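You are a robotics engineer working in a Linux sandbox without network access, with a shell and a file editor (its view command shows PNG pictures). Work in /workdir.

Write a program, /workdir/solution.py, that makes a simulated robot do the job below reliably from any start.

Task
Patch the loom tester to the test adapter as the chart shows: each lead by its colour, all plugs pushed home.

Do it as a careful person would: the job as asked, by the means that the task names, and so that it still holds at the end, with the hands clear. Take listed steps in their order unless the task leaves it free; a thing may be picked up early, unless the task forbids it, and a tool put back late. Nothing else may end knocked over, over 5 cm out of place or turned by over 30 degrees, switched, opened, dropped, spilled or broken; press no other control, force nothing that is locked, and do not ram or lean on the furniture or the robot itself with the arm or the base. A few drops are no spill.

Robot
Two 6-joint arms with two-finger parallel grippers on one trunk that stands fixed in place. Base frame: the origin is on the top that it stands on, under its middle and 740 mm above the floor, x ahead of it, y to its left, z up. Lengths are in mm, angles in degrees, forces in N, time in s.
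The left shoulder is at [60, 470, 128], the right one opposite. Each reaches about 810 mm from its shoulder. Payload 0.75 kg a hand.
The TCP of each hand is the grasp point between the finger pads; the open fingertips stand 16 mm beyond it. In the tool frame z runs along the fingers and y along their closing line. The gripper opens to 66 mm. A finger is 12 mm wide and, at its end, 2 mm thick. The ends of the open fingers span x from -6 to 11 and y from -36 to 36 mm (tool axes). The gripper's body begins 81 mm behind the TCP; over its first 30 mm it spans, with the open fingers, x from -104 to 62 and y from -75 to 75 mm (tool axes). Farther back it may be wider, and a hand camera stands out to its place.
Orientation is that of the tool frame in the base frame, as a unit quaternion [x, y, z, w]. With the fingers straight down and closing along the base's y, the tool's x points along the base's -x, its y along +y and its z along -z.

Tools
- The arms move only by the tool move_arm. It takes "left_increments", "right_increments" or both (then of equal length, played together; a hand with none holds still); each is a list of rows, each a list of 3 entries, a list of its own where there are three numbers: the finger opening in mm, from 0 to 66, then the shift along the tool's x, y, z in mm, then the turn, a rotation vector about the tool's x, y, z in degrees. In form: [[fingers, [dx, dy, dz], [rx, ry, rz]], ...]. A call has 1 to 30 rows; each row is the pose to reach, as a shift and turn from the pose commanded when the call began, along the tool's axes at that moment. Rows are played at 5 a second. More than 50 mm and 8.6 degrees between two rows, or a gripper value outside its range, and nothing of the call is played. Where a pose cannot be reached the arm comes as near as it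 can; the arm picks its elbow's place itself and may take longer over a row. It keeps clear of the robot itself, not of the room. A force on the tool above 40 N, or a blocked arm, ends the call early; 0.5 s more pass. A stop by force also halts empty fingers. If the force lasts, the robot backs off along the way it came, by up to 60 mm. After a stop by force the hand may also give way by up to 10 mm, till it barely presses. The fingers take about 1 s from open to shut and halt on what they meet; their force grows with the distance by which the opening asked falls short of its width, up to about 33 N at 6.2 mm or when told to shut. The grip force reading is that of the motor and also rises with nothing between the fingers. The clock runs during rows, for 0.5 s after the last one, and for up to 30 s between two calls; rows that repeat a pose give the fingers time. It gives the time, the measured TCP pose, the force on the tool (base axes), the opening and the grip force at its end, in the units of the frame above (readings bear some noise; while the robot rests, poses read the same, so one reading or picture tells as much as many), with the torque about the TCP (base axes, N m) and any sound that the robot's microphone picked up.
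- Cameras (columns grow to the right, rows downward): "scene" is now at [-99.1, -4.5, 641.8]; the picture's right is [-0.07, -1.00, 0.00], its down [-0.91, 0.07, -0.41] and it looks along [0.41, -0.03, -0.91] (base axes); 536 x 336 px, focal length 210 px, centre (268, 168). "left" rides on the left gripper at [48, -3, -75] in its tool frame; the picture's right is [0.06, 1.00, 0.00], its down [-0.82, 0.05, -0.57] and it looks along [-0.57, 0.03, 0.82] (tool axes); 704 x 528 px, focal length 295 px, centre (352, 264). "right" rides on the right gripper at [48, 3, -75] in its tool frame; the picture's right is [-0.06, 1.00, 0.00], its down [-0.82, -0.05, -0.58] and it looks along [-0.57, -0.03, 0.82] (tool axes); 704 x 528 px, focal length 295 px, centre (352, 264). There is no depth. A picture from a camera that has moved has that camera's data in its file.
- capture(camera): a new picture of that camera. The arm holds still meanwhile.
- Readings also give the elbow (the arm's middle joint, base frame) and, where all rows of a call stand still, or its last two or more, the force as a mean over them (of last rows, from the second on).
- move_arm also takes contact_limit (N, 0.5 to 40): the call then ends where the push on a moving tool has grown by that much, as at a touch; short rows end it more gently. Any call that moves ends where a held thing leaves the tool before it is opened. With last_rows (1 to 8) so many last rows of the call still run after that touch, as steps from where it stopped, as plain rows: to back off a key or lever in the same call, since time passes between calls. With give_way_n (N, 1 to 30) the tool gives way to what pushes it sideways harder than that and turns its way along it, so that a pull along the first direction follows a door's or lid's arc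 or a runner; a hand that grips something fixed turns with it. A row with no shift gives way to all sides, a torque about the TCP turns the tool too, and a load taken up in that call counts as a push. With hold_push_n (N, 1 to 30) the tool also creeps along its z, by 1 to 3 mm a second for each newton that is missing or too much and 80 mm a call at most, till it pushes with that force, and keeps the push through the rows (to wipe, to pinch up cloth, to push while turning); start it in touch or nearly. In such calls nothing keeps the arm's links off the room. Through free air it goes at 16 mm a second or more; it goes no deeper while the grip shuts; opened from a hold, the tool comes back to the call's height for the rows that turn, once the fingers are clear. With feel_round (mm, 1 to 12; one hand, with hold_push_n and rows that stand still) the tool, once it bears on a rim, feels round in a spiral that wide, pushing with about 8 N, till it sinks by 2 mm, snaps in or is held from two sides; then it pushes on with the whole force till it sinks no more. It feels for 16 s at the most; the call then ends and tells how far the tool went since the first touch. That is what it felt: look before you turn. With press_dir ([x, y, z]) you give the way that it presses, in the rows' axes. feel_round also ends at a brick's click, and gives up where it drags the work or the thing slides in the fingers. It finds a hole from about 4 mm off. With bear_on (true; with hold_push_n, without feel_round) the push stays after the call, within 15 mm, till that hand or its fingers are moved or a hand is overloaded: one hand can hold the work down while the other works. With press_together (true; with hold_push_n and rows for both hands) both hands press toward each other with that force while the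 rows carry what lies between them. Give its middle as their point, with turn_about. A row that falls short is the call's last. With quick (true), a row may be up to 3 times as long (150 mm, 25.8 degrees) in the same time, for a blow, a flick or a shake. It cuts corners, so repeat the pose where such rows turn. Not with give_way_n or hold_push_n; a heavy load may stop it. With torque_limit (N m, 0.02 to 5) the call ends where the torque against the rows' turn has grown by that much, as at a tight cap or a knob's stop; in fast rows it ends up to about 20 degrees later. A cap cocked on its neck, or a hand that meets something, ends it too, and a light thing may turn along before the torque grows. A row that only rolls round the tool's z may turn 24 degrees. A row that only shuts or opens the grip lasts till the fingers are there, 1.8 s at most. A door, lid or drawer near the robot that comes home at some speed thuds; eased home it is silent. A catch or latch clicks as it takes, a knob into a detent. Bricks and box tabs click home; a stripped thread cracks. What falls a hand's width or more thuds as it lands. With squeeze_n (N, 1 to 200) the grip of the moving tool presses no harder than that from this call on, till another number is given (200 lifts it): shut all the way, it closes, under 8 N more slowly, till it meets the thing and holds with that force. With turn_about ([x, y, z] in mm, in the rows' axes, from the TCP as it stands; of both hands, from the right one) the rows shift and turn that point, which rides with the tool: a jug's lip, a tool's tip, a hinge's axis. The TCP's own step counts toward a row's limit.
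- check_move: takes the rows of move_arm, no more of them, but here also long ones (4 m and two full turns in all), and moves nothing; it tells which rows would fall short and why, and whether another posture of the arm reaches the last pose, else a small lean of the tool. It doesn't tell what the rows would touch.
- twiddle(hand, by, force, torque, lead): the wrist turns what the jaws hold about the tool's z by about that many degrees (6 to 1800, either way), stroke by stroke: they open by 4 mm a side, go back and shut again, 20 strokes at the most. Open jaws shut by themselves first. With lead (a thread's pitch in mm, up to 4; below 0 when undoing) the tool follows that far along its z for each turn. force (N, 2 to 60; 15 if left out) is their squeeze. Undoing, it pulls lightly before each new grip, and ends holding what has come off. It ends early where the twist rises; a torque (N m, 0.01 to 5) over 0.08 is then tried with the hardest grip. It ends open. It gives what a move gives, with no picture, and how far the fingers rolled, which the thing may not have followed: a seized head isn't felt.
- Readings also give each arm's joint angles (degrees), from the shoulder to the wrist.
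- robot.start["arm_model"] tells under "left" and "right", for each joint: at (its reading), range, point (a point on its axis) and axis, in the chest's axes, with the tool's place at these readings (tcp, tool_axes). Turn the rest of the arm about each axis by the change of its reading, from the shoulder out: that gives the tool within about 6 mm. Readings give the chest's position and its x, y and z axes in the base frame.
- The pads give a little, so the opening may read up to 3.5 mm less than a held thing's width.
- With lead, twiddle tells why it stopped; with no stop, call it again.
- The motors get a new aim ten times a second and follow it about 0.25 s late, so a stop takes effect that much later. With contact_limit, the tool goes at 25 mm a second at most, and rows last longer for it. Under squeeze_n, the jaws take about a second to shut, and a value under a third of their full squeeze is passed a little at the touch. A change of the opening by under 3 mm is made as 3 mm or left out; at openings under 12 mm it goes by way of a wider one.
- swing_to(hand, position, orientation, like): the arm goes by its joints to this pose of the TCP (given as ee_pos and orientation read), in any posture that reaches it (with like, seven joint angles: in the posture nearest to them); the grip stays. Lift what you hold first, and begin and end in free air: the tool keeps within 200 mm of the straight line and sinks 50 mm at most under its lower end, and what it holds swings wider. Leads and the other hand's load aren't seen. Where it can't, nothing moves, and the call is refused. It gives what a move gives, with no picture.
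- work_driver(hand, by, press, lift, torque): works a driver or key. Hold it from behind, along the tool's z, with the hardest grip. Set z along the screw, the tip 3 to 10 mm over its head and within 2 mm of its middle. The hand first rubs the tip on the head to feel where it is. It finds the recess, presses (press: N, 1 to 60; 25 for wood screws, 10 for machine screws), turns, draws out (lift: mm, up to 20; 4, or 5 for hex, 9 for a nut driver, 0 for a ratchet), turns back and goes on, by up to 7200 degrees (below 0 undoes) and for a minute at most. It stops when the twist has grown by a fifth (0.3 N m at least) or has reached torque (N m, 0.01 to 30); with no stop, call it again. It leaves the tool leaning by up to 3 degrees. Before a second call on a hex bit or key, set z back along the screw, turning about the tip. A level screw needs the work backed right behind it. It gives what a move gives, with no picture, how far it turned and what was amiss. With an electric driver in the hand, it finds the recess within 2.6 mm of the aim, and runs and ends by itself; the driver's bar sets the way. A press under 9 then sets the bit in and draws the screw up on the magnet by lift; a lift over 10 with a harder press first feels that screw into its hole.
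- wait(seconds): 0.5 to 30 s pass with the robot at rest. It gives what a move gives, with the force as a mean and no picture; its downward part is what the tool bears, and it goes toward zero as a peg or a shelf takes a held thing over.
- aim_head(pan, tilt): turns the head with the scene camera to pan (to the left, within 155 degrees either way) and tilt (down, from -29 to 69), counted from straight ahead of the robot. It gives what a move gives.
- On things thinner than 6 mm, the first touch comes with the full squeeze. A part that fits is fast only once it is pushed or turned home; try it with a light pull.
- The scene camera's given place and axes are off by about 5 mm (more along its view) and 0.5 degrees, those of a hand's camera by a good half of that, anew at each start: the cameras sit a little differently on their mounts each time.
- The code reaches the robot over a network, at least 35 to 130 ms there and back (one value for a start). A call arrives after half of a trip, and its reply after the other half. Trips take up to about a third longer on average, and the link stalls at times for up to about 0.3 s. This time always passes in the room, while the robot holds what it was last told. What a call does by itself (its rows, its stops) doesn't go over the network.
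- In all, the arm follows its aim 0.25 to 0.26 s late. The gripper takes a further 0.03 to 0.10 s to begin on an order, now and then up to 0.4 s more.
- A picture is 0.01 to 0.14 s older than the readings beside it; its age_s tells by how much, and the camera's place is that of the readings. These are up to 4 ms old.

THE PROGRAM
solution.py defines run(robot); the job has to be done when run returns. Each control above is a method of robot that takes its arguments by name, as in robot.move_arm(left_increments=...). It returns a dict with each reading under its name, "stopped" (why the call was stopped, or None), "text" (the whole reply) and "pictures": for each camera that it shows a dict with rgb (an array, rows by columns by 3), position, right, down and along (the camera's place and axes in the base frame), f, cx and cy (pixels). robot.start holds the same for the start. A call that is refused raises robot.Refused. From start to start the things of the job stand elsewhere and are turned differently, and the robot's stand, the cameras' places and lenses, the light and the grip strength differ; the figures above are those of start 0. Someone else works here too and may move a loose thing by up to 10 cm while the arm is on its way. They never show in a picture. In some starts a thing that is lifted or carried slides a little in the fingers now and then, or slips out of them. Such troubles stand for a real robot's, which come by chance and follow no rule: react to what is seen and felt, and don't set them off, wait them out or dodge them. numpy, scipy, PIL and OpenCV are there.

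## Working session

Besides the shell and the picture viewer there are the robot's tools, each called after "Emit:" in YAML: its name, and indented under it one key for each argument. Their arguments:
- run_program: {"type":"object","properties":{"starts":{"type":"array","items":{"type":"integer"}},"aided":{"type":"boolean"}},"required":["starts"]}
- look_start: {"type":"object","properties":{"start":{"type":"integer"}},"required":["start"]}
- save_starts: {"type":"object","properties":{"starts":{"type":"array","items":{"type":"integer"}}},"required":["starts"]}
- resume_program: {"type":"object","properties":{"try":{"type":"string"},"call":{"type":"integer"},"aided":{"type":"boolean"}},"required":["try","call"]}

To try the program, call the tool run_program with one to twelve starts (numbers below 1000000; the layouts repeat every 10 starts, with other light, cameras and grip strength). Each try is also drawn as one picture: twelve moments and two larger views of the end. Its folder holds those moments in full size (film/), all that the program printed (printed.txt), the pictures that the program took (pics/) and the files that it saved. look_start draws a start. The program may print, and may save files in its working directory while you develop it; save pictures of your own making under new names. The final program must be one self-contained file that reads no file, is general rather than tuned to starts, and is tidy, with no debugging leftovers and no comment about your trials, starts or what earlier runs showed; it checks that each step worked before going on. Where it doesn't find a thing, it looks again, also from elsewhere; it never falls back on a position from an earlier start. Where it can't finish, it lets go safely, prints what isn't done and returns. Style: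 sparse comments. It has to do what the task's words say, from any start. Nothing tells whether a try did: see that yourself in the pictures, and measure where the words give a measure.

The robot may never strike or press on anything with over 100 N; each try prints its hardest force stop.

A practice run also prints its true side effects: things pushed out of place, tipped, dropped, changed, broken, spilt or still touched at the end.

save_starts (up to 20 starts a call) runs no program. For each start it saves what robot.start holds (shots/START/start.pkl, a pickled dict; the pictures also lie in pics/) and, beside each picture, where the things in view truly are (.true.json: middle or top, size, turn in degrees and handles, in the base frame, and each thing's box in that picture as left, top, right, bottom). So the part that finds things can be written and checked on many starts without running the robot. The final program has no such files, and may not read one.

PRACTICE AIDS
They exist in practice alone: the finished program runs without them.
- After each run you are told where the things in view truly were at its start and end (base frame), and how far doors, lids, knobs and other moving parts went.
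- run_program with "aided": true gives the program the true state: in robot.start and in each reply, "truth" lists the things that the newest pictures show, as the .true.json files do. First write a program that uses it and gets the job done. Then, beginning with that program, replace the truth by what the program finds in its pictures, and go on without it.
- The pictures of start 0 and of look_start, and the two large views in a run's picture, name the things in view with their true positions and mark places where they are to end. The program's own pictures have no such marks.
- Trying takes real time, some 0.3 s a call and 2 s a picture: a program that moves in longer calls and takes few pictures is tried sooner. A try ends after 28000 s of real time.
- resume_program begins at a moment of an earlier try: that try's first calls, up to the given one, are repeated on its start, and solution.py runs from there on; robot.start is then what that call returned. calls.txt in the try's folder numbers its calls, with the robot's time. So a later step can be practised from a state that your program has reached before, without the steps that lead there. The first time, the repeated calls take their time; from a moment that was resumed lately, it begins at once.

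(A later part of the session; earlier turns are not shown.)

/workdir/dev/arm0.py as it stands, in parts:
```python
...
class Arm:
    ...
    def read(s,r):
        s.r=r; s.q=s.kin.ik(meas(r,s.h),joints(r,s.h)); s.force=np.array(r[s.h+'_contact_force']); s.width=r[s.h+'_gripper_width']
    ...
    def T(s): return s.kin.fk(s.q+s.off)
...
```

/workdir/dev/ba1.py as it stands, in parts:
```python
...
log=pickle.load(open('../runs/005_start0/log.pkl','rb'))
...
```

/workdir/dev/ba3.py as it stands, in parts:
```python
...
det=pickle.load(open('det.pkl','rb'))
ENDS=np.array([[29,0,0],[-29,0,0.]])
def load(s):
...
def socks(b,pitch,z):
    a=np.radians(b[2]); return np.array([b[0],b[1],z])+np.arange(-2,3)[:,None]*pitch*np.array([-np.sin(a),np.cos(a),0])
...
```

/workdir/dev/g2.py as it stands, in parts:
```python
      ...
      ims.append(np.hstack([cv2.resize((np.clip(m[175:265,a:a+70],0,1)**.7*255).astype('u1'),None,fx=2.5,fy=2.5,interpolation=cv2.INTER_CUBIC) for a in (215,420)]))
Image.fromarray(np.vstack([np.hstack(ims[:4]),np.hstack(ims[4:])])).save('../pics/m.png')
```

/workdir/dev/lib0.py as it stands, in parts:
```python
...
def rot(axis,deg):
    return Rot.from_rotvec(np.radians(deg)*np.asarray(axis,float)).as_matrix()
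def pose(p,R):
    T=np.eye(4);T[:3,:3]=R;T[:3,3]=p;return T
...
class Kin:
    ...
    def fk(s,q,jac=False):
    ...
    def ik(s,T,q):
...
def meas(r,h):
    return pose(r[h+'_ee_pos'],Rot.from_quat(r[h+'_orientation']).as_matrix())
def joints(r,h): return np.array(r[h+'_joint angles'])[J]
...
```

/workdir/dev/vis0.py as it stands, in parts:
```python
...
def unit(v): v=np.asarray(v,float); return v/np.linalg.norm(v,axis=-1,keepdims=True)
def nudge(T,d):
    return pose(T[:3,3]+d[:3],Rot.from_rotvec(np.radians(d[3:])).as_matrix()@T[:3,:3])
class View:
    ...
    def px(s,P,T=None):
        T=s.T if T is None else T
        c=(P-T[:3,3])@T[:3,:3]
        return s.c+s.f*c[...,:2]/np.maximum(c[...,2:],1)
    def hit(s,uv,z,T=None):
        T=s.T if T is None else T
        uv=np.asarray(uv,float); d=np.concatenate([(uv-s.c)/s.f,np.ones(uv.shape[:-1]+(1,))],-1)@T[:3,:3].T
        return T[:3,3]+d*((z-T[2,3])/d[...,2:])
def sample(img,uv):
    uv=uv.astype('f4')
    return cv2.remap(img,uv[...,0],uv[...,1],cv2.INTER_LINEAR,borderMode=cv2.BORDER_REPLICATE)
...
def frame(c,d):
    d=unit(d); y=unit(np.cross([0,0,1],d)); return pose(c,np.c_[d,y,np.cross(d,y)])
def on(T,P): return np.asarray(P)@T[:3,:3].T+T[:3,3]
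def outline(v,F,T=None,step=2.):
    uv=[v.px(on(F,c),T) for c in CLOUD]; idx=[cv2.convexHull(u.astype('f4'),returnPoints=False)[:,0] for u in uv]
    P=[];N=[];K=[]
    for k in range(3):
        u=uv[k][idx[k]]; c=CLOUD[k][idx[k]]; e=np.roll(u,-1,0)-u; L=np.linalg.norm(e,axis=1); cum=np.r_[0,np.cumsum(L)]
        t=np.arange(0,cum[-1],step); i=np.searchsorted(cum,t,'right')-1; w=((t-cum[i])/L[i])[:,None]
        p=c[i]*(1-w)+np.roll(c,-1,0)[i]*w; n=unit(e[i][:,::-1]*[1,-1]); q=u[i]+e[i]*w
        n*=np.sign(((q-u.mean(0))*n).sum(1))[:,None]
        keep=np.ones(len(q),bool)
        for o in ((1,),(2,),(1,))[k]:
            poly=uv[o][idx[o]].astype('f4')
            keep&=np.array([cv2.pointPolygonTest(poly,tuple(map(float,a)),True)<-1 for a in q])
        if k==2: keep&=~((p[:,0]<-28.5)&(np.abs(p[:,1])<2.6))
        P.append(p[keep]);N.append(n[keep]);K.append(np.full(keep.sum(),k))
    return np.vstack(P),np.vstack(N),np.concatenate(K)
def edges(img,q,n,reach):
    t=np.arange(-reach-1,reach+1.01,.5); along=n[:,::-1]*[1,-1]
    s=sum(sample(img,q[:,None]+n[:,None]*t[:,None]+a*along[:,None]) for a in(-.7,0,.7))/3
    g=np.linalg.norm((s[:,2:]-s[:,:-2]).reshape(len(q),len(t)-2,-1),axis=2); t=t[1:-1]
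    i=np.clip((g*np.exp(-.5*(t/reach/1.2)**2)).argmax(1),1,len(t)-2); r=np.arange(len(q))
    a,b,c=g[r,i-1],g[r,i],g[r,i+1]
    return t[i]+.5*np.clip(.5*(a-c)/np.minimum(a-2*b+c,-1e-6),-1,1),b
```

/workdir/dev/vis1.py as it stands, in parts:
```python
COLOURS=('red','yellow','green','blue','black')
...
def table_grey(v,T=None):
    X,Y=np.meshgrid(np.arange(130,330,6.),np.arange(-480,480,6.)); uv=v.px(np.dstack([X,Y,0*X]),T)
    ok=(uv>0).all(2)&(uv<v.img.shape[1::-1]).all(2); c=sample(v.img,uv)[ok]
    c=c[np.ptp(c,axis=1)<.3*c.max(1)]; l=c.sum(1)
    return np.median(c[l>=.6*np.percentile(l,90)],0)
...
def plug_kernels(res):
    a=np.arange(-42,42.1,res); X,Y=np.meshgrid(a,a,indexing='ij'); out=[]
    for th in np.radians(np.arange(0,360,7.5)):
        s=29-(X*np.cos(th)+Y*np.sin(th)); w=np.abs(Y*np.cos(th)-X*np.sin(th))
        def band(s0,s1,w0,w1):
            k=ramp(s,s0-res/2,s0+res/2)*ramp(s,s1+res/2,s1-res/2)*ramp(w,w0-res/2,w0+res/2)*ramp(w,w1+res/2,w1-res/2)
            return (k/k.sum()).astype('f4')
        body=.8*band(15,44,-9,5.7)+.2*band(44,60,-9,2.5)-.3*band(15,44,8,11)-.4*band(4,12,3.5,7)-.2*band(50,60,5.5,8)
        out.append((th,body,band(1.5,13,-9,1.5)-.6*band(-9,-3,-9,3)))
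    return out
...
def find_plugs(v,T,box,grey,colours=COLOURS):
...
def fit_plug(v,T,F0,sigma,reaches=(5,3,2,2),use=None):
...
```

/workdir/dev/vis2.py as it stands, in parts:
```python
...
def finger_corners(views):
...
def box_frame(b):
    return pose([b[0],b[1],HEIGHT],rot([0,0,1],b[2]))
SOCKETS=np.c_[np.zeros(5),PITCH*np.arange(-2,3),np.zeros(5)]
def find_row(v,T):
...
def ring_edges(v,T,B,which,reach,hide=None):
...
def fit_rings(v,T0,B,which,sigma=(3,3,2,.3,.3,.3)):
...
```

```bash
cd /workdir/dev; cat > g4.py <<'E'
exec(open('ba3.py').read().split("if __name__")[0]+open('arm0.py').read()+open('vis2.py').read())
TIPS=np.array([[9,-33,15.8],[-.9,-33,15.8],[9,33,15.8],[-.9,33,15.8]])
def calibrate(K,M,V,corners,sg):
    plugs={}
    for v in V:
        for a in v.plugs: plugs.setdefault((a['colour'],a['G'][1,3]>0),[]).append((v,v.px(on(a['G'],ENDS)),a['G']))
    plugs=[p for p in plugs.values()]
    x0=np.r_[np.zeros(12),108,sg*180,0,np.ravel([[*p[0][2][:2,3],np.degrees(np.arctan2(p[0][2][1,0],p[0][2][0,0]))] for p in plugs])]
    def f(x):
        C=nudge(M,x[6:12]); T={id(v):K.fk(v.q+x[:6])@C for v in V}
        out=[x[:12]/[1.5,1.2,1.2,3,2,3,4,4,4,.35,.35,.35],(V[0].px(TIPS,C)-corners).ravel()/.6]
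        out+=[(v.px(on(box_frame(x[12:15]),SOCKETS),T[id(v)])-v.row).ravel()/.8 for v in V if v.row is not None]
        for p,y in zip(plugs,x[15:].reshape(-1,3)):
            E=on(pose([y[0],y[1],6.5],rot([0,0,1],y[2])),ENDS); out+=[(v.px(E,T[id(v)])-u).ravel()/1.2 for v,u,_ in p]
        return np.concatenate(out)
    r=least_squares(f,x0,loss='soft_l1',x_scale='jac'); return r
for s in (4,7,9,0):
  obs,st=load(s); st0=pickle.load(open(f'../shots/{s}/start.pkl','rb'))
  for h,sg in (('right',-1),('left',1)):
    K=Kin(st,h); V=[]; M=np.linalg.inv(meas(st0,h))@View(st0['pictures'][h]).T
    for o,fd in zip(obs,det[s]):
        if o['h']==h:
            v=o['v']; v.grey=table_grey(v); v.q=K.ik(v.T@np.linalg.inv(M),joints(o['r'],h)); v.M=M; V.append(v)
            v.row=find_row(v,v.T); v.plugs=[a for a in fd if a['score']>1.13 and a['q']>.65]
    V=[V[i] for i in (0,1,2,4,6,7,8)]
    r=calibrate(K,M,V,finger_corners(V),sg); print(s,h[0],r.x[:15].round(1),np.median(np.abs(r.fun)).round(2),np.abs(r.fun).max().round(1))
x=r.x; C=nudge(M,x[6:12]); B=box_frame(x[12:15])
for run in ('007','008'):
  VV,_=pickle.load(open(f'../runs/{run}_start0/log.pkl','rb'))
  for tag,dv,_ in VV:
    v=View.__new__(View); v.__dict__=dv; q=K.ik(v.T@np.linalg.inv(M),joints(obs[0]['r'],'left')); T=K.fk(q+x[:6]); Tc=T@C
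    if tag in('above','near','open','away','  b'): continue
    F0=T@pose([2.3,0,12],rot([0,1,0],-30)); F0=frame(F0[:3,3],F0[:3,0])
    F,ql,_=fit_plug(v,Tc,F0,(3,1.5,2,3,4),reaches=(6,4,2,2))
    L=np.linalg.inv(T)@F; s=f'{tag:10s} hand {L[:3,3]} p {np.degrees(np.arctan2(L[2,0],L[0,0])):.1f} q {ql:.2f} world z {F[2,3]:.1f} tilt {np.degrees(F[2,0]):.1f}'
    if tag[:3] in('pre','aim'):
        for which in ([4],[2,3,4]):
            T2,good,d,res,sg,w=fit_rings(v,Tc,B,which); tip=on(np.linalg.inv(B)@T2@np.linalg.inv(Tc)@F,[29,0,0])-SOCKETS[4]
            s+=f' | dT {(T2-Tc)[:3,3].round(1)} b{d[6]:.2f} g{good.min():.1f} tip {tip.round(1)}'
    print(s)
E
python3 g4.py
```

```text
4 r [   0.    -0.1   -0.4    4.1   -0.6   -2.6   -0.9   -1.8    1.6   -0.2   -0.2    0.3  107.1 -176.     1.4] 0.21 7.8
4 l [ -0.   -0.3   0.3   2.5   0.3  -1.4  -6.    1.    2.7   0.3  -0.1   0.1 103.9 178.2  -0.8] 0.2 2.7
7 r [  -0.     0.2    0.1    1.3    3.2   -1.6    3.    -2.    -1.5   -0.6   -0.9    0.1   98.3 -180.6   -0.2] 0.51 3.9
7 l [  0.   -0.5  -0.3   3.7   1.9  -2.6   0.7   1.4  -0.3   0.7  -0.4   0.  100.  177.   -1.1] 0.42 3.5
9 r [  -0.     0.1    0.    -2.1   -0.7   -1.8   -3.2   -0.2    1.3    0.1   -0.2    0.1  116.1 -182.6   -0.8] 0.24 2.3
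9 l [ -0.   -0.3   0.1   2.2   0.6  -1.6   2.5   1.7   3.2   0.3   0.1  -0.2 104.3 177.1  -0.8] 0.24 2.5
0 r [  -0.    -0.1    0.2   -3.8    1.8   -0.6   -1.     1.1    0.1    0.    -0.4    0.1  110.1 -184.3   -1.2] 0.29 2.5
0 l [ -0.   -0.5   0.6   1.3  -0.3  -3.5   5.   -0.2  -5.1   0.5  -0.2  -0.1 107.4 180.8  -0.4] 0.38 2.2
shut       hand [ 2.69  0.31 12.06] p 29.8 q 0.64 world z 7.3 tilt 0.4
lift       hand [ 2.02  0.26 13.52] p 29.6 q 0.73 world z 54.9 tilt 1.1
pre        hand [ 2.59  0.05 12.11] p 27.0 q 0.60 world z 47.6 tilt 2.9 | dT [-1.5  0.3 -4.4] b-0.12 g1.0 tip [14.3  0.3 -0.2] | dT [ 1.   0.3 -1.1] b0.05 g0.6 tip [16.   0.   3.3]
pre        hand [ 2.88  0.01 11.49] p 26.2 q 0.59 world z 47.7 tilt 4.0 | dT [-1.5  0.5 -4.5] b-0.10 g1.0 tip [14.3  0.3  0.3] | dT [ 1.   0.4 -1.2] b0.05 g0.6 tip [16.  -0.   3.9]
aim        hand [ 2.22  0.09 12.84] p 29.2 q 0.58 world z 44.9 tilt 0.8 | dT [-1.1  0.2 -3.9] b-0.09 g1.0 tip [ 5.4  1.  -3.5] | dT [ 0.9  0.1 -1. ] b-0.04 g0.7 tip [ 6.6  0.7 -0.3]
push 9     hand [ 2.3   0.14 12.59] p 29.2 q 0.58 world z 44.2 tilt 1.2
push 18    hand [ 2.39  0.26 12.33] p 28.0 q 0.55 world z 44.2 tilt 2.0
push 27    hand [ 2.74  0.06 11.61] p 29.5 q 0.31 world z 45.2 tilt -0.2
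push 36    hand [ 2.89  0.06 12.03] p 26.6 q 0.40 world z 45.1 tilt 1.6
push 45    hand [ 3.94 -0.16  8.74] p 26.4 q 0.34 world z 48.2 tilt 0.8
aim 0 0    hand [ 1.9   0.13 12.65] p 31.0 q 0.57 world z 44.4 tilt -1.3 | dT [-0.6  0.6 -3.7] b-0.03 g0.9 tip [ 2.5  0.  -4.9] | dT [ 1.2  0.4 -0.8] b0.00 g0.7 tip [ 3.6 -0.3 -1.8]
aim 0 2    hand [ 1.92  0.16 12.72] p 30.5 q 0.59 world z 46.1 tilt -0.8 | dT [-0.7  0.5 -3.5] b-0.04 g0.9 tip [ 3.5  1.2 -2.7] | dT [ 1.1  0.4 -0.8] b-0.01 g0.7 tip [4.5 1.  0.2]
aim 0 -2   hand [ 1.73  0.25 12.85] p 34.1 q 0.66 world z 41.2 tilt -4.3 | dT [-0.8  0.5 -4.1] b-0.05 g1.0 tip [  1.9  -0.1 -10. ] | dT [ 1.1  0.4 -1.1] b0.03 g0.7 tip [ 3.  -0.4 -6.7]
aim 0 3    hand [ 2.39  0.11 11.71] p 27.8 q 0.49 world z 48.4 tilt 1.9 | dT [-0.7  0.5 -3.3] b-0.03 g0.9 tip [ 3.  -0.3  1.1] | dT [ 1.   0.5 -0.8] b-0.01 g0.7 tip [ 4.  -0.5  3.9]
aim 0 -3   hand [ 1.88  0.11 12.45] p 32.6 q 0.55 world z 41.8 tilt -3.0 | dT [-0.9  0.7 -4.3] b-0.03 g1.0 tip [ 2.8 -0.3 -8.9] | dT [ 1.1  0.5 -1.1] b0.04 g0.7 tip [ 3.9 -0.7 -5.5]
aim 0 4.5  hand [ 2.45  0.11 11.54] p 27.4 q 0.53 world z 49.7 tilt 2.5 | dT [-0.6  0.4 -3.4] b-0.00 g0.9 tip [ 1.8 -0.   2.6] | dT [ 1.   0.4 -0.9] b0.00 g0.6 tip [ 2.7 -0.2  5.3]
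aim 0 -4.5 hand [ 2.42  0.08 11.53] p 27.7 q 0.52 world z 41.1 tilt 1.9 | dT [-0.8  0.4 -4. ] b-0.05 g1.0 tip [ 2.4 -1.5 -6.8] | dT [ 1.3  0.2 -0.8] b0.01 g0.7 tip [ 3.6 -1.9 -3.4]
aim 2 0    hand [ 2.49  0.08 11.47] p 27.0 q 0.48 world z 46.5 tilt 2.7 | dT [-0.5  0.4 -3.7] b-0.07 g0.9 tip [ 3.2  2.  -0.9] | dT [ 1.4  0.3 -0.8] b0.00 g0.7 tip [4.3 1.7 2.3]
aim 3 0    hand [ 1.75  0.24 12.7 ] p 33.1 q 0.63 world z 43.5 tilt -3.3 | dT [-0.6  0.3 -3.4] b-0.02 g0.9 tip [ 1.6  3.  -6.5] | dT [ 1.   0.4 -0.7] b0.06 g0.7 tip [ 2.6  2.8 -3.6]
aim 4.5 0  hand [ 2.34  0.14 11.75] p 27.7 q 0.47 world z 45.3 tilt 1.9 | dT [-0.5  0.3 -3.5] b-0.05 g0.9 tip [ 2.2  4.  -2.1] | dT [ 1.2  0.3 -0.8] b-0.01 g0.7 tip [3.2 3.9 0.8]
aim -3 0   hand [ 1.75  0.22 12.61] p 32.8 q 0.61 world z 44.1 tilt -3.1 | dT [-0.7  0.6 -3.7] b-0.03 g0.9 tip [ 2.  -1.8 -6.1] | dT [ 1.1  0.4 -0.9] b0.03 g0.8 tip [ 3.  -2.2 -3.1]
```

```bash
cd /workdir/dev; cat > g5.py <<'E'
exec(open('g4.py').read().split("for run in")[0].replace("for s in (4,7,9,0)","for s in (0,)").replace("(('right',-1),('left',1))","(('left',1),)"))
from PIL import Image
VV,_=pickle.load(open(f'../runs/007_start0/log.pkl','rb')); ims=[]
for k in (1,3,4):
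    tag,dv,_=VV[k]; v=View.__new__(View); v.__dict__=dv; q=K.ik(v.T@np.linalg.inv(M),joints(obs[0]['r'],'left')); T=K.fk(q+x[:6]); Tc=T@C
    F0=T@pose([2.3,0,12],rot([0,1,0],-30)); F0=frame(F0[:3,3],F0[:3,0])
    if k==1: F0=find_plugs(v,Tc,(250,350,180,300),table_grey(v),['blue'])[0]['F']
    F,ql,_=fit_plug(v,Tc,F0,(3,1.5,2,3,.1),reaches=(6,4,2,2)); print(F[:3,3])
    S,W=np.meshgrid(np.arange(-4,64,.05),np.arange(-9,9,.05)); im=sample(v.rgb,v.px(on(F,np.dstack([29-S,W,0*S])),Tc)); im=(255*(im/255)**.7).astype('u1')
    uv=v.px(on(F,outline(v,F,Tc,1)[0]),Tc); d=np.c_[(uv-v.c)/v.f,np.ones(len(uv))]@Tc[:3,:3].T@F[:3,:3]; o=on(np.linalg.inv(F),Tc[:3,3]); P=o-d*(o[2]/d[:,2:])
    for p in P: cv2.circle(im,(int((29-p[0]+4)/.05),int((p[1]+9)/.05)),1,(255,0,255),-1)
    for s in range(0,61,2): cv2.line(im,(int((s+4)/.05),0),(int((s+4)/.05),20 if s%10==0 else 8),(255,255,255),1)
    ims.append(im)
Image.fromarray(np.vstack(ims)).save('../pics/m.png')
for i in (0,1,2,3):
  for rr in ((7.5,4),):
    RING=rr; v=obs[i]['v']; T=K.fk(v.q+x[:6])@C
    for which in ([0,1,2,3,4],):
        T2,good,d,res,sg,w=fit_rings(v,T,B,which); 
        P,N,goal,w,sg=ring_edges(v,T2,B,which,1.5); dd=np.c_[(goal-v.c)/v.f,np.ones(len(goal))]@T2[:3,:3].T@B[:3,:3]; o=on(np.linalg.inv(B),T2[:3,3]); Q=o-dd*(o[0]/dd[:,:1])-np.repeat(SOCKETS,96,0)
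        Q=Q.reshape(5,2,48,3); print(i,(T2-T)[:3,3],good,'half width',np.median((Q[:,:,0,1]-Q[:,:,24,1])/2,0),'half height',np.median((Q[:,:,12,2]-Q[:,:,36,2])/2,0),'centre',np.median((Q[:,:,12,2]+Q[:,:,36,2])/2,0))
E
python3 g5.py
```

```text
0 l [ -0.   -0.5   0.6   1.3  -0.3  -3.5   5.   -0.2  -5.1   0.5  -0.2  -0.1 107.4 180.8  -0.4] 0.38 2.2
[304.76 235.92   6.28]
[292.86 225.68  54.72]
[153.1  260.65  47.2 ]
0 [ 1.51  0.08 -0.78] [0.94 0.95 0.98 0.96 0.98] half width [7.44 4.6 ] half height [7.37 4.65] centre [-0.05  0.03]
1 [ 0.35  0.36 -1.56] [0.7  0.84 0.8  0.75 0.76] half width [7.45 4.58] half height [7.42 4.7 ] centre [-0.02 -0.16]
2 [ 1.54  0.14 -1.06] [0.62 0.66 0.61 0.61 0.65] half width [7.73 4.32] half height [7.65 4.29] centre [ 0.02 -0.12]
3 [ 1.41  0.3  -1.01] [0.   0.7  0.66 0.73 0.61] half width [7.77 4.29] half height [7.71 4.18] centre [ 0.   -0.05]
```

View /workdir/pics/m.png

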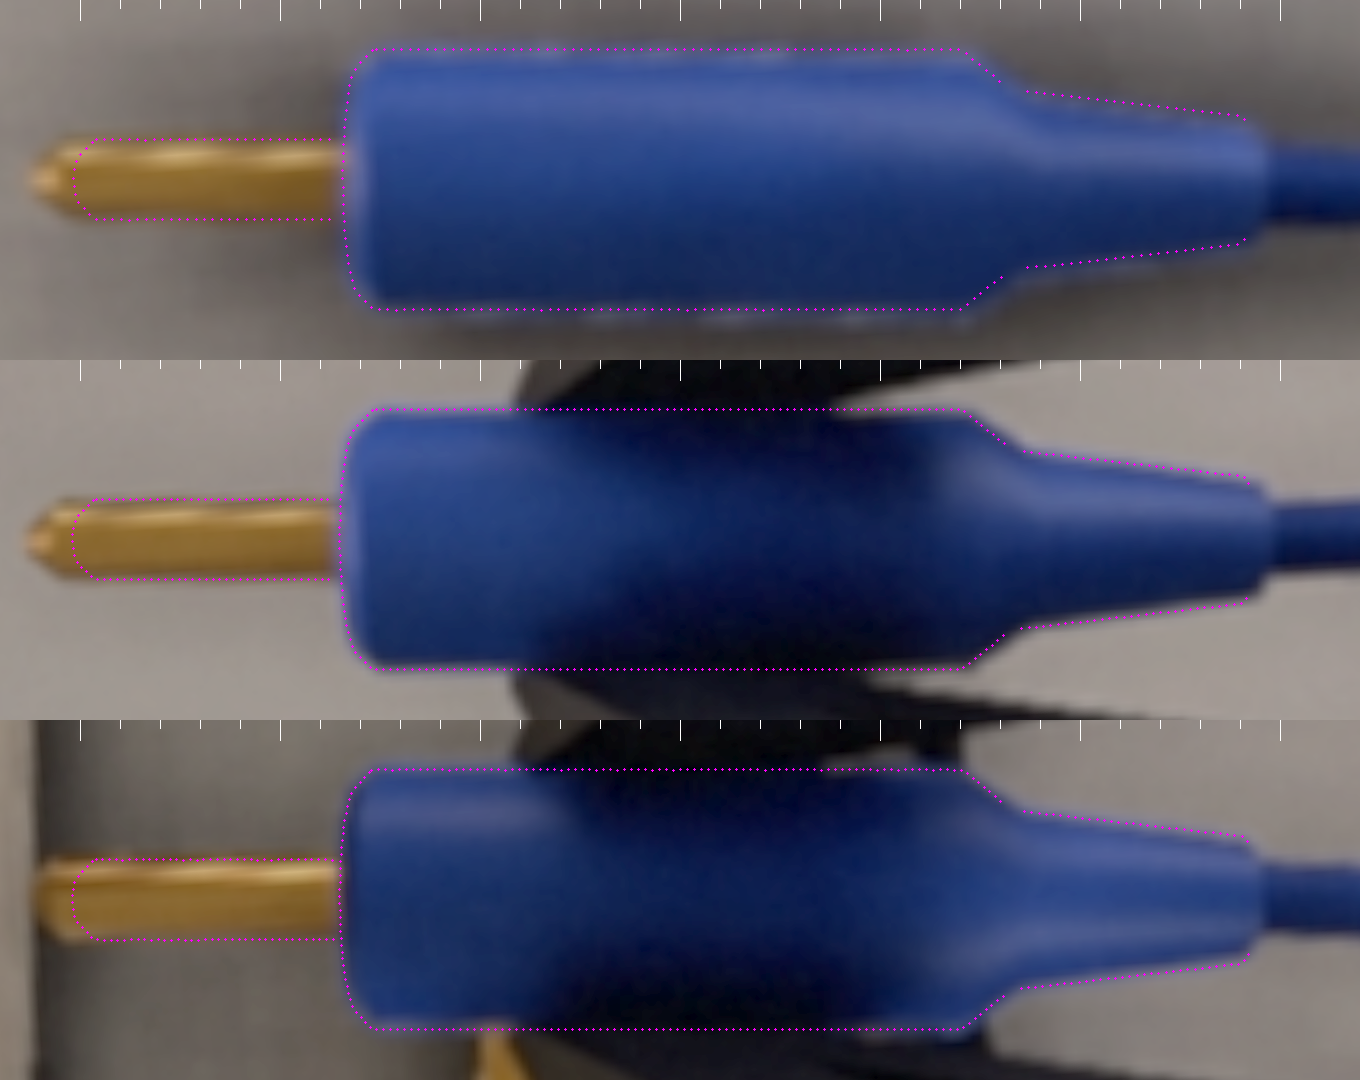

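```bash
cd /workdir/dev; sed -i 's/^PARTS=.*/PARTS=[[(0,.7),(1.6,2),(16,2)],[(16,5.7),(16.8,6.5),(46,6.5),(49,4.3)],[(49,4.3),(61,2.9)]]/; s/p\[:,0\]<-28.5/p[:,0]<-31.5/' vis0.py
sed -i 's/^RING=.*/RING=(7.7,4.3)/' vis2.py
python3 - <<'E'
s=open('vis1.py').read()
s=s.replace("body=.8*band(15,44,-9,5.7)+.2*band(44,60,-9,2.5)-.3*band(15,44,8,11)-.4*band(4,12,3.5,7)-.2*band(50,60,5.5,8)","body=.8*band(17,46,-9,5.7)+.2*band(46,63,-9,2.5)-.3*band(17,46,8,11)-.4*band(5,14,3.5,7)-.2*band(52,63,5.5,8)").replace("band(1.5,13,-9,1.5)","band(2,15,-9,1.5)")
open('vis1.py','w').write(s)
E
python3 t1.py >/dev/null
cat > g6.py <<'E'
exec(open('ba3.py').read().split("if __name__")[0]+open('arm0.py').read()+open('vis2.py').read())
R=[];Q=[]
for s in (0,4,7,9):
  obs,st=load(s)
  for h,sg in (('left',1),('right',-1)):
    K=Kin(st,h); O=[(o,fd) for o,fd in zip(obs,det[s]) if o['h']==h]
    for o,fd in O: o['q']=K.ik(meas(o['r'],h),joints(o['r'],h)); o['M']=np.linalg.inv(K.fk(o['q']))@o['v'].T
    cam=lambda o,x: K.fk(o['q']+x[:6])@nudge(o['M'],x[6:12])
    def f(x):
        out=[x[:12]/np.r_[[3]*6,[3]*3,[.4]*3]]
        for o,fd in O:
            T=cam(o,x); out.append((o['v'].px(o['P'],T)-o['U']).ravel())
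            if o['R5'] is not None: out.append((o['v'].px(socks([x[12],sg*x[13],0],40,x[14]),T)-o['R5']).ravel()/.7)
        return np.concatenate(out)
    r=least_squares(f,np.r_[np.zeros(12),110,180,45],loss='soft_l1'); print(s,h,r.x.round(1),np.median(np.abs(r.fun)).round(2))
    for o,fd in O:
        v=o['v'];T=cam(o,r.x)
        for a in fd:
            if a['score']<1.15 or a['q']<.65: continue
            e=v.hit(v.px(on(a['G'],ENDS)),6.5,T); F=frame(e.mean(0),e[0]-e[1]); D=np.linalg.norm(T[:3,3]-F[:3,3])
            if D>230: continue
            F2,ql,_=fit_plug(v,T,F,(3,3,25,4,.1)); Q.append((D,F2[2,3],ql))
            F,ql,_=fit_plug(v,T,F,(3,3,.01,4,.1)); P,N,Kk=outline(v,F,T); q=v.px(on(F,P),T); off,stn=edges(v.img,q,N,2.5)
            ax=unit(q[P[:,0].argmax()]-q[P[:,0].argmin()]); R+=list(np.c_[29-P[:,0],off*D/v.f,N@ax,Kk,np.full(len(P),COLOURS.index(a['colour']))][stn>8])
R=np.array(R);Q=np.array(Q); print(len(Q),'z',np.percentile(Q[:,1],[10,50,90]),'q',np.percentile(Q[:,2],[10,50,90]))
for name,m in dict(tip=(R[:,3]==0)&(R[:,2]>.6),pin=(R[:,3]==0)&(abs(R[:,2])<.3),front=(R[:,3]==1)&(R[:,2]>.7),body1=(R[:,3]==1)&(abs(R[:,2])<.2)&(R[:,0]<30),body2=(R[:,3]==1)&(abs(R[:,2])<.2)&(R[:,0]>30),sh=(R[:,3]==1)&(R[:,2]<-.35),tail1=(R[:,3]==2)&(R[:,0]<55),tail2=(R[:,3]==2)&(R[:,0]>55)&(R[:,2]>-.4),end=(R[:,3]==2)&(R[:,2]<-.6)).items():
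    print(name,m.sum(),np.percentile(R[m,1],[25,50,75]),[np.median(R[m&(R[:,4]==c),1]).round(2).item() for c in range(5)])
E
python3 g6.py
```

```text
0 left [ -0.5  -0.5   0.7   1.5  -0.7  -3.5   4.3  -0.2  -5.7   0.3   0.    0.  109.9 180.6  44.8] 0.54
0 right [  1.    0.4  -0.9  -4.1   1.7  -0.7  -1.1   2.1  -0.5   0.3   0.1  -0.  109.  180.2  45.2] 0.57
4 left [ -1.3  -0.1   0.3   2.5   0.3  -1.8  -5.7   1.1   1.9   0.1  -0.1  -0.  110.3 180.1  45.3] 0.59
4 right [ -1.1  -0.6   0.5   3.9  -0.6  -2.1  -0.8  -1.4   1.1  -0.2  -0.3   0.  110.6 180.2  46.1] 0.6
7 left [ -1.8  -0.5  -0.5   3.5   2.   -2.8   0.4   1.7  -0.    0.5  -0.3   0.  109.4 179.4  44.6] 1.02
7 right [ -1.5   0.5  -1.    1.2   2.6  -2.6   3.   -4.   -2.7  -0.2  -0.2   0.  109.7 179.3  44.9] 1.0
9 left [ -1.   -0.7   0.4   2.    0.6  -1.6   2.    2.6   3.2   0.4   0.2  -0.  109.6 180.2  45.1] 0.49
9 right [  1.3  -0.1  -0.   -1.9  -0.4  -1.3  -3.6  -0.    2.3  -0.   -0.2  -0.  109.3 180.1  46. ] 0.58
106 z [0.86 4.78 8.75] q [0.75 0.87 0.94]
tip 434 [-0.7  -0.2   0.09] [-0.2, -0.22, -0.19, -0.17, -0.22]
pin 2297 [-0.76 -0.25 -0.04] [-0.25, -0.35, -0.29, -0.17, -0.23]
front 1210 [-0.17  0.01  0.14] [0.01, 0.07, 0.0, -0.03, -0.05]
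body1 2428 [-0.29 -0.07  0.08] [-0.08, 0.1, -0.15, -0.05, -0.27]
body2 2912 [-0.27 -0.06  0.1 ] [-0.09, 0.11, -0.03, -0.07, -0.28]
sh 546 [-0.3  -0.02  0.2 ] [-0.07, 0.22, -0.12, -0.04, -0.14]
tail1 915 [-0.07  0.08  0.28] [0.14, 0.3, 0.06, 0.03, -0.08]
tail2 1064 [-0.31 -0.06  0.09] [-0.03, 0.1, -0.05, -0.12, -0.15]
end 73 [-1.25 -0.89 -0.65] [-0.76, -0.77, -1.14, -1.02, -0.9]
```

```bash
cd /workdir/dev; ls -la; cat lib0.py vis0.py vis1.py
```

```text
total 544
drwxr-xr-x 2 agent agent   4096 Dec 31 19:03 .
drwxr-xr-x 7 agent agent   4096 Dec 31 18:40 ..
-rw-r--r-- 1 agent agent   2377 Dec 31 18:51 arm0.py
-rw-r--r-- 1 agent agent   1218 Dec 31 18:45 ba1.py
-rw-r--r-- 1 agent agent    911 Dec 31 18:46 ba2.py
-rw-r--r-- 1 agent agent   2317 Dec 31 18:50 ba3.py
-rw-r--r-- 1 agent agent   1282 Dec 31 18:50 ba4.py
-rw-r--r-- 1 agent agent 451077 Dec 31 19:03 det.pkl
-rw-r--r-- 1 agent agent   1336 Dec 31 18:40 e2.py
-rw-r--r-- 1 agent agent   1068 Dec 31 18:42 e3.py
-rw-r--r-- 1 agent agent    864 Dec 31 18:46 e4.py
-rw-r--r-- 1 agent agent   1752 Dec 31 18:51 e5.py
-rw-r--r-- 1 agent agent   1659 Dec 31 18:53 e6.py
-rw-r--r-- 1 agent agent   1116 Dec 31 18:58 g1.py
-rw-r--r-- 1 agent agent    528 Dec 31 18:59 g2.py
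-rw-r--r-- 1 agent agent    681 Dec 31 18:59 g3.py
-rw-r--r-- 1 agent agent   2672 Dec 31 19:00 g4.py
-rw-r--r-- 1 agent agent   1807 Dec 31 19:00 g5.py
-rw-r--r-- 1 agent agent   2069 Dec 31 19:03 g6.py
-rw-r--r-- 1 agent agent    668 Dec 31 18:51 k1.py
-rw-r--r-- 1 agent agent   2013 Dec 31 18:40 lib0.py
-rw-r--r-- 1 agent agent    574 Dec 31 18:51 mont.py
-rw-r--r-- 1 agent agent   1215 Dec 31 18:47 t1.py
-rw-r--r-- 1 agent agent   2794 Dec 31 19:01 vis0.py
-rw-r--r-- 1 agent agent   3468 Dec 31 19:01 vis1.py
-rw-r--r-- 1 agent agent   3678 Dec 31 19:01 vis2.py
import numpy as np, pickle
from scipy.spatial.transform import Rotation as Rot
J=[0,1,3,4,5,6]
def rot(axis,deg):
    return Rot.from_rotvec(np.radians(deg)*np.asarray(axis,float)).as_matrix()
def pose(p,R):
    T=np.eye(4);T[:3,:3]=R;T[:3,3]=p;return T
DOWN=np.diag([-1.,1,-1])
def tool(yaw=0,pitch=0,roll=0):
    return rot([0,0,1],yaw)@DOWN@rot([1,0,0],roll)@rot([0,1,0],pitch)
class Kin:
    def __init__(s,start,h):
        m=start['arm_model'][h]; c=np.array(start['chest position'])
        s.at=np.array(m['at'])[J]; s.rng=np.array(m['range'])[J]
        s.pt=np.array(m['point'])[J]+c; s.ax=np.array(m['axis'])[J]; s.ax/=np.linalg.norm(s.ax,axis=1)[:,None]
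        s.T0=pose(np.array(m['tcp'])+c,Rot.from_matrix(np.array(m['tool_axes']).T).as_matrix())
    def fk(s,q,jac=False):
        T=np.eye(4);A=[];P=[]
        for a,p,d in zip(s.ax,s.pt,np.asarray(q)-s.at):
            A.append(T[:3,:3]@a);P.append(T[:3,:3]@p+T[:3,3])
            R=rot(a,d);T=T@pose(p-R@p,R)
        T=T@s.T0
        if not jac: return T
        A=np.array(A);P=np.array(P)
        return T,np.vstack([np.cross(A,T[:3,3]-P).T*np.pi/180,A.T])
    def ik(s,T,q):
        q=np.array(q,float)
        for _ in range(60):
            F,Jm=s.fk(q,True)
            e=np.r_[T[:3,3]-F[:3,3],np.degrees(Rot.from_matrix(T[:3,:3]@F[:3,:3].T).as_rotvec())]
            if np.abs(e).max()<1e-3: break
            d=np.linalg.solve(Jm.T@Jm+1e-3*np.eye(6),Jm.T@e)
            q+=d*min(1,20/np.abs(d).max())
        return q
def meas(r,h):
    return pose(r[h+'_ee_pos'],Rot.from_quat(r[h+'_orientation']).as_matrix())
def joints(r,h): return np.array(r[h+'_joint angles'])[J]
def row(g,T0,T):
    D=np.linalg.inv(T0)@T
    return [float(g),D[:3,3].tolist(),np.degrees(Rot.from_matrix(D[:3,:3]).as_rotvec()).tolist()]
def swing(robot,h,T,**k):
    return robot.swing_to(hand=h,position=T[:3,3].tolist(),orientation=Rot.from_matrix(T[:3,:3]).as_quat().tolist(),**k)
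def slim(r): return {k:v for k,v in r.items() if k not in('pictures','text')}
import cv2
from scipy.optimize import least_squares
def unit(v): v=np.asarray(v,float); return v/np.linalg.norm(v,axis=-1,keepdims=True)
def nudge(T,d):
    return pose(T[:3,3]+d[:3],Rot.from_rotvec(np.radians(d[3:])).as_matrix()@T[:3,:3])
class View:
    def __init__(s,p):
        s.rgb=np.asarray(p['rgb']); s.img=s.rgb.astype('f4'); s.f=p['f']; s.c=np.array([p['cx'],p['cy']])-.5
        s.T=pose(p['position'],Rot.from_matrix(np.c_[p['right'],p['down'],p['along']]).as_matrix())
    def px(s,P,T=None):
        T=s.T if T is None else T
        c=(P-T[:3,3])@T[:3,:3]
        return s.c+s.f*c[...,:2]/np.maximum(c[...,2:],1)
    def hit(s,uv,z,T=None):
        T=s.T if T is None else T
        uv=np.asarray(uv,float); d=np.concatenate([(uv-s.c)/s.f,np.ones(uv.shape[:-1]+(1,))],-1)@T[:3,:3].T
        return T[:3,3]+d*((z-T[2,3])/d[...,2:])
def sample(img,uv):
    uv=uv.astype('f4')
    return cv2.remap(img,uv[...,0],uv[...,1],cv2.INTER_LINEAR,borderMode=cv2.BORDER_REPLICATE)
PARTS=[[(0,.7),(1.6,2),(16,2)],[(16,5.7),(16.8,6.5),(46,6.5),(49,4.3)],[(49,4.3),(61,2.9)]]
ANG=np.linspace(0,2*np.pi,32,endpoint=False)
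CLOUD=[np.vstack([np.c_[np.full(32,29.-s),r*np.cos(ANG),r*np.sin(ANG)] for s,r in p]) for p in PARTS]
def frame(c,d):
    d=unit(d); y=unit(np.cross([0,0,1],d)); return pose(c,np.c_[d,y,np.cross(d,y)])
def on(T,P): return np.asarray(P)@T[:3,:3].T+T[:3,3]
def outline(v,F,T=None,step=2.):
    uv=[v.px(on(F,c),T) for c in CLOUD]; idx=[cv2.convexHull(u.astype('f4'),returnPoints=False)[:,0] for u in uv]
    P=[];N=[];K=[]
    for k in range(3):
        u=uv[k][idx[k]]; c=CLOUD[k][idx[k]]; e=np.roll(u,-1,0)-u; L=np.linalg.norm(e,axis=1); cum=np.r_[0,np.cumsum(L)]
        t=np.arange(0,cum[-1],step); i=np.searchsorted(cum,t,'right')-1; w=((t-cum[i])/L[i])[:,None]
        p=c[i]*(1-w)+np.roll(c,-1,0)[i]*w; n=unit(e[i][:,::-1]*[1,-1]); q=u[i]+e[i]*w
        n*=np.sign(((q-u.mean(0))*n).sum(1))[:,None]
        keep=np.ones(len(q),bool)
        for o in ((1,),(2,),(1,))[k]:
            poly=uv[o][idx[o]].astype('f4')
            keep&=np.array([cv2.pointPolygonTest(poly,tuple(map(float,a)),True)<-1 for a in q])
        if k==2: keep&=~((p[:,0]<-31.5)&(np.abs(p[:,1])<2.6))
        P.append(p[keep]);N.append(n[keep]);K.append(np.full(keep.sum(),k))
    return np.vstack(P),np.vstack(N),np.concatenate(K)
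def edges(img,q,n,reach):
    t=np.arange(-reach-1,reach+1.01,.5); along=n[:,::-1]*[1,-1]
    s=sum(sample(img,q[:,None]+n[:,None]*t[:,None]+a*along[:,None]) for a in(-.7,0,.7))/3
    g=np.linalg.norm((s[:,2:]-s[:,:-2]).reshape(len(q),len(t)-2,-1),axis=2); t=t[1:-1]
    i=np.clip((g*np.exp(-.5*(t/reach/1.2)**2)).argmax(1),1,len(t)-2); r=np.arange(len(q))
    a,b,c=g[r,i-1],g[r,i],g[r,i+1]
    return t[i]+.5*np.clip(.5*(a-c)/np.minimum(a-2*b+c,-1e-6),-1,1),b
COLOURS=('red','yellow','green','blue','black')
def ramp(x,a,b): return np.clip((x-a)/(b-a),0,1)
def table_grey(v,T=None):
    X,Y=np.meshgrid(np.arange(130,330,6.),np.arange(-480,480,6.)); uv=v.px(np.dstack([X,Y,0*X]),T)
    ok=(uv>0).all(2)&(uv<v.img.shape[1::-1]).all(2); c=sample(v.img,uv)[ok]
    c=c[np.ptp(c,axis=1)<.3*c.max(1)]; l=c.sum(1)
    return np.median(c[l>=.6*np.percentile(l,90)],0)
def classes(img,grey):
    n=cv2.GaussianBlur(img,(0,0),.6)/grey.astype('f4'); r,g,b=n.transpose(2,0,1); m=n.max(2)+.06
    return dict(red=ramp((r-np.maximum(g,b))/m,.3,.45),
        yellow=ramp((np.minimum(r,g)-b)/m,.14,.28)*ramp((r-g)/m,-.05,.03),
        green=ramp((g-np.maximum(r,b))/m,.14,.28), blue=ramp((b-np.maximum(r,g))/m,.2,.36),
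        black=ramp(m,.56,.4)*ramp(np.ptp(n,axis=2),.14,.07))
def plug_kernels(res):
    a=np.arange(-42,42.1,res); X,Y=np.meshgrid(a,a,indexing='ij'); out=[]
    for th in np.radians(np.arange(0,360,7.5)):
        s=29-(X*np.cos(th)+Y*np.sin(th)); w=np.abs(Y*np.cos(th)-X*np.sin(th))
        def band(s0,s1,w0,w1):
            k=ramp(s,s0-res/2,s0+res/2)*ramp(s,s1+res/2,s1-res/2)*ramp(w,w0-res/2,w0+res/2)*ramp(w,w1+res/2,w1-res/2)
            return (k/k.sum()).astype('f4')
        body=.8*band(17,46,-9,5.7)+.2*band(46,63,-9,2.5)-.3*band(17,46,8,11)-.4*band(5,14,3.5,7)-.2*band(52,63,5.5,8)
        out.append((th,body,band(2,15,-9,1.5)-.6*band(-9,-3,-9,3)))
    return out
KERNELS=plug_kernels(1.5)
def find_plugs(v,T,box,grey,colours=COLOURS):
    xs=np.arange(box[0],box[1],1.5); ys=np.arange(box[2],box[3],1.5)
    X,Y=np.meshgrid(xs,ys,indexing='ij'); uv=v.px(np.dstack([X,Y,0*X+6.5]),T)
    seen=((uv>0).all(2)&(uv<np.array(v.img.shape[1::-1])-1).all(2)).astype('f4')
    M={c:sample(m,uv)*seen for c,m in classes(v.img,grey).items()}
    pin=np.array([cv2.filter2D(M['yellow'],-1,k[2],borderType=0) for k in KERNELS]); found=[]
    for c in colours:
        body=np.array([cv2.filter2D(M[c],-1,k[1],borderType=0) for k in KERNELS])
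        S=np.minimum(body+.5*pin,2*body); a=S.argmax(0); S=S.max(0)
        for _ in range(4):
            i,j=np.unravel_index(S.argmax(),S.shape)
            if S[i,j]<.7: break
            th=KERNELS[a[i,j]][0]; F=frame([xs[i],ys[j],6.5],[np.cos(th),np.sin(th),0])
            found.append(dict(colour=c,F=F,score=float(S[i,j]),pin=float(pin[a[i,j],i,j])))
            q=np.dstack([X,Y])-F[:2,3]; S[(np.abs(q@F[:2,0])<40)&(np.abs(q@F[:2,1])<12)]=0
    return found
def shift_plug(F,d):
    return frame(F[:3,3]+F[:3,:3]@d[:3],F[:3,:3]@[1,np.radians(d[3]),np.radians(d[4])])
def fit_plug(v,T,F0,sigma,reaches=(5,3,2,2),use=None):
    d=np.zeros(5); sigma=np.array(sigma,float)
    for reach in reaches:
        F=shift_plug(F0,d); P,N,K=outline(v,F,T); q=v.px(on(F,P),T)
        off,strength=edges(v.img,q,N,reach); w=ramp(strength,2,12)*((q>2).all(1)&(q<np.array(v.img.shape[1::-1])-3).all(1))
        w=w*np.where(np.abs(N@unit(q[P[:,0].argmax()]-q[P[:,0].argmin()]))>.5,1.6,1)
        if use is not None: w=w*use(P,K)
        goal=q+N*off[:,None]
        def res(e): return ((v.px(on(shift_plug(F0,e),P),T)-goal)*N).sum(1)
        for _ in range(4):
            r=res(d); Jm=np.array([(res(d+.01*e)-r)/.01 for e in np.eye(5)]).T
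            W=w/(1+(r/(.25*reach))**2)/1.**2
            d=d-np.linalg.solve(Jm.T@(Jm*W[:,None])+np.diag(sigma**-2),Jm.T@(W*r)+d/sigma**2)
    r=res(d)
    return shift_plug(F0,d),float(((np.abs(r)<.8)*np.minimum(w,1)).mean()),(goal,np.abs(r)<.8)
```

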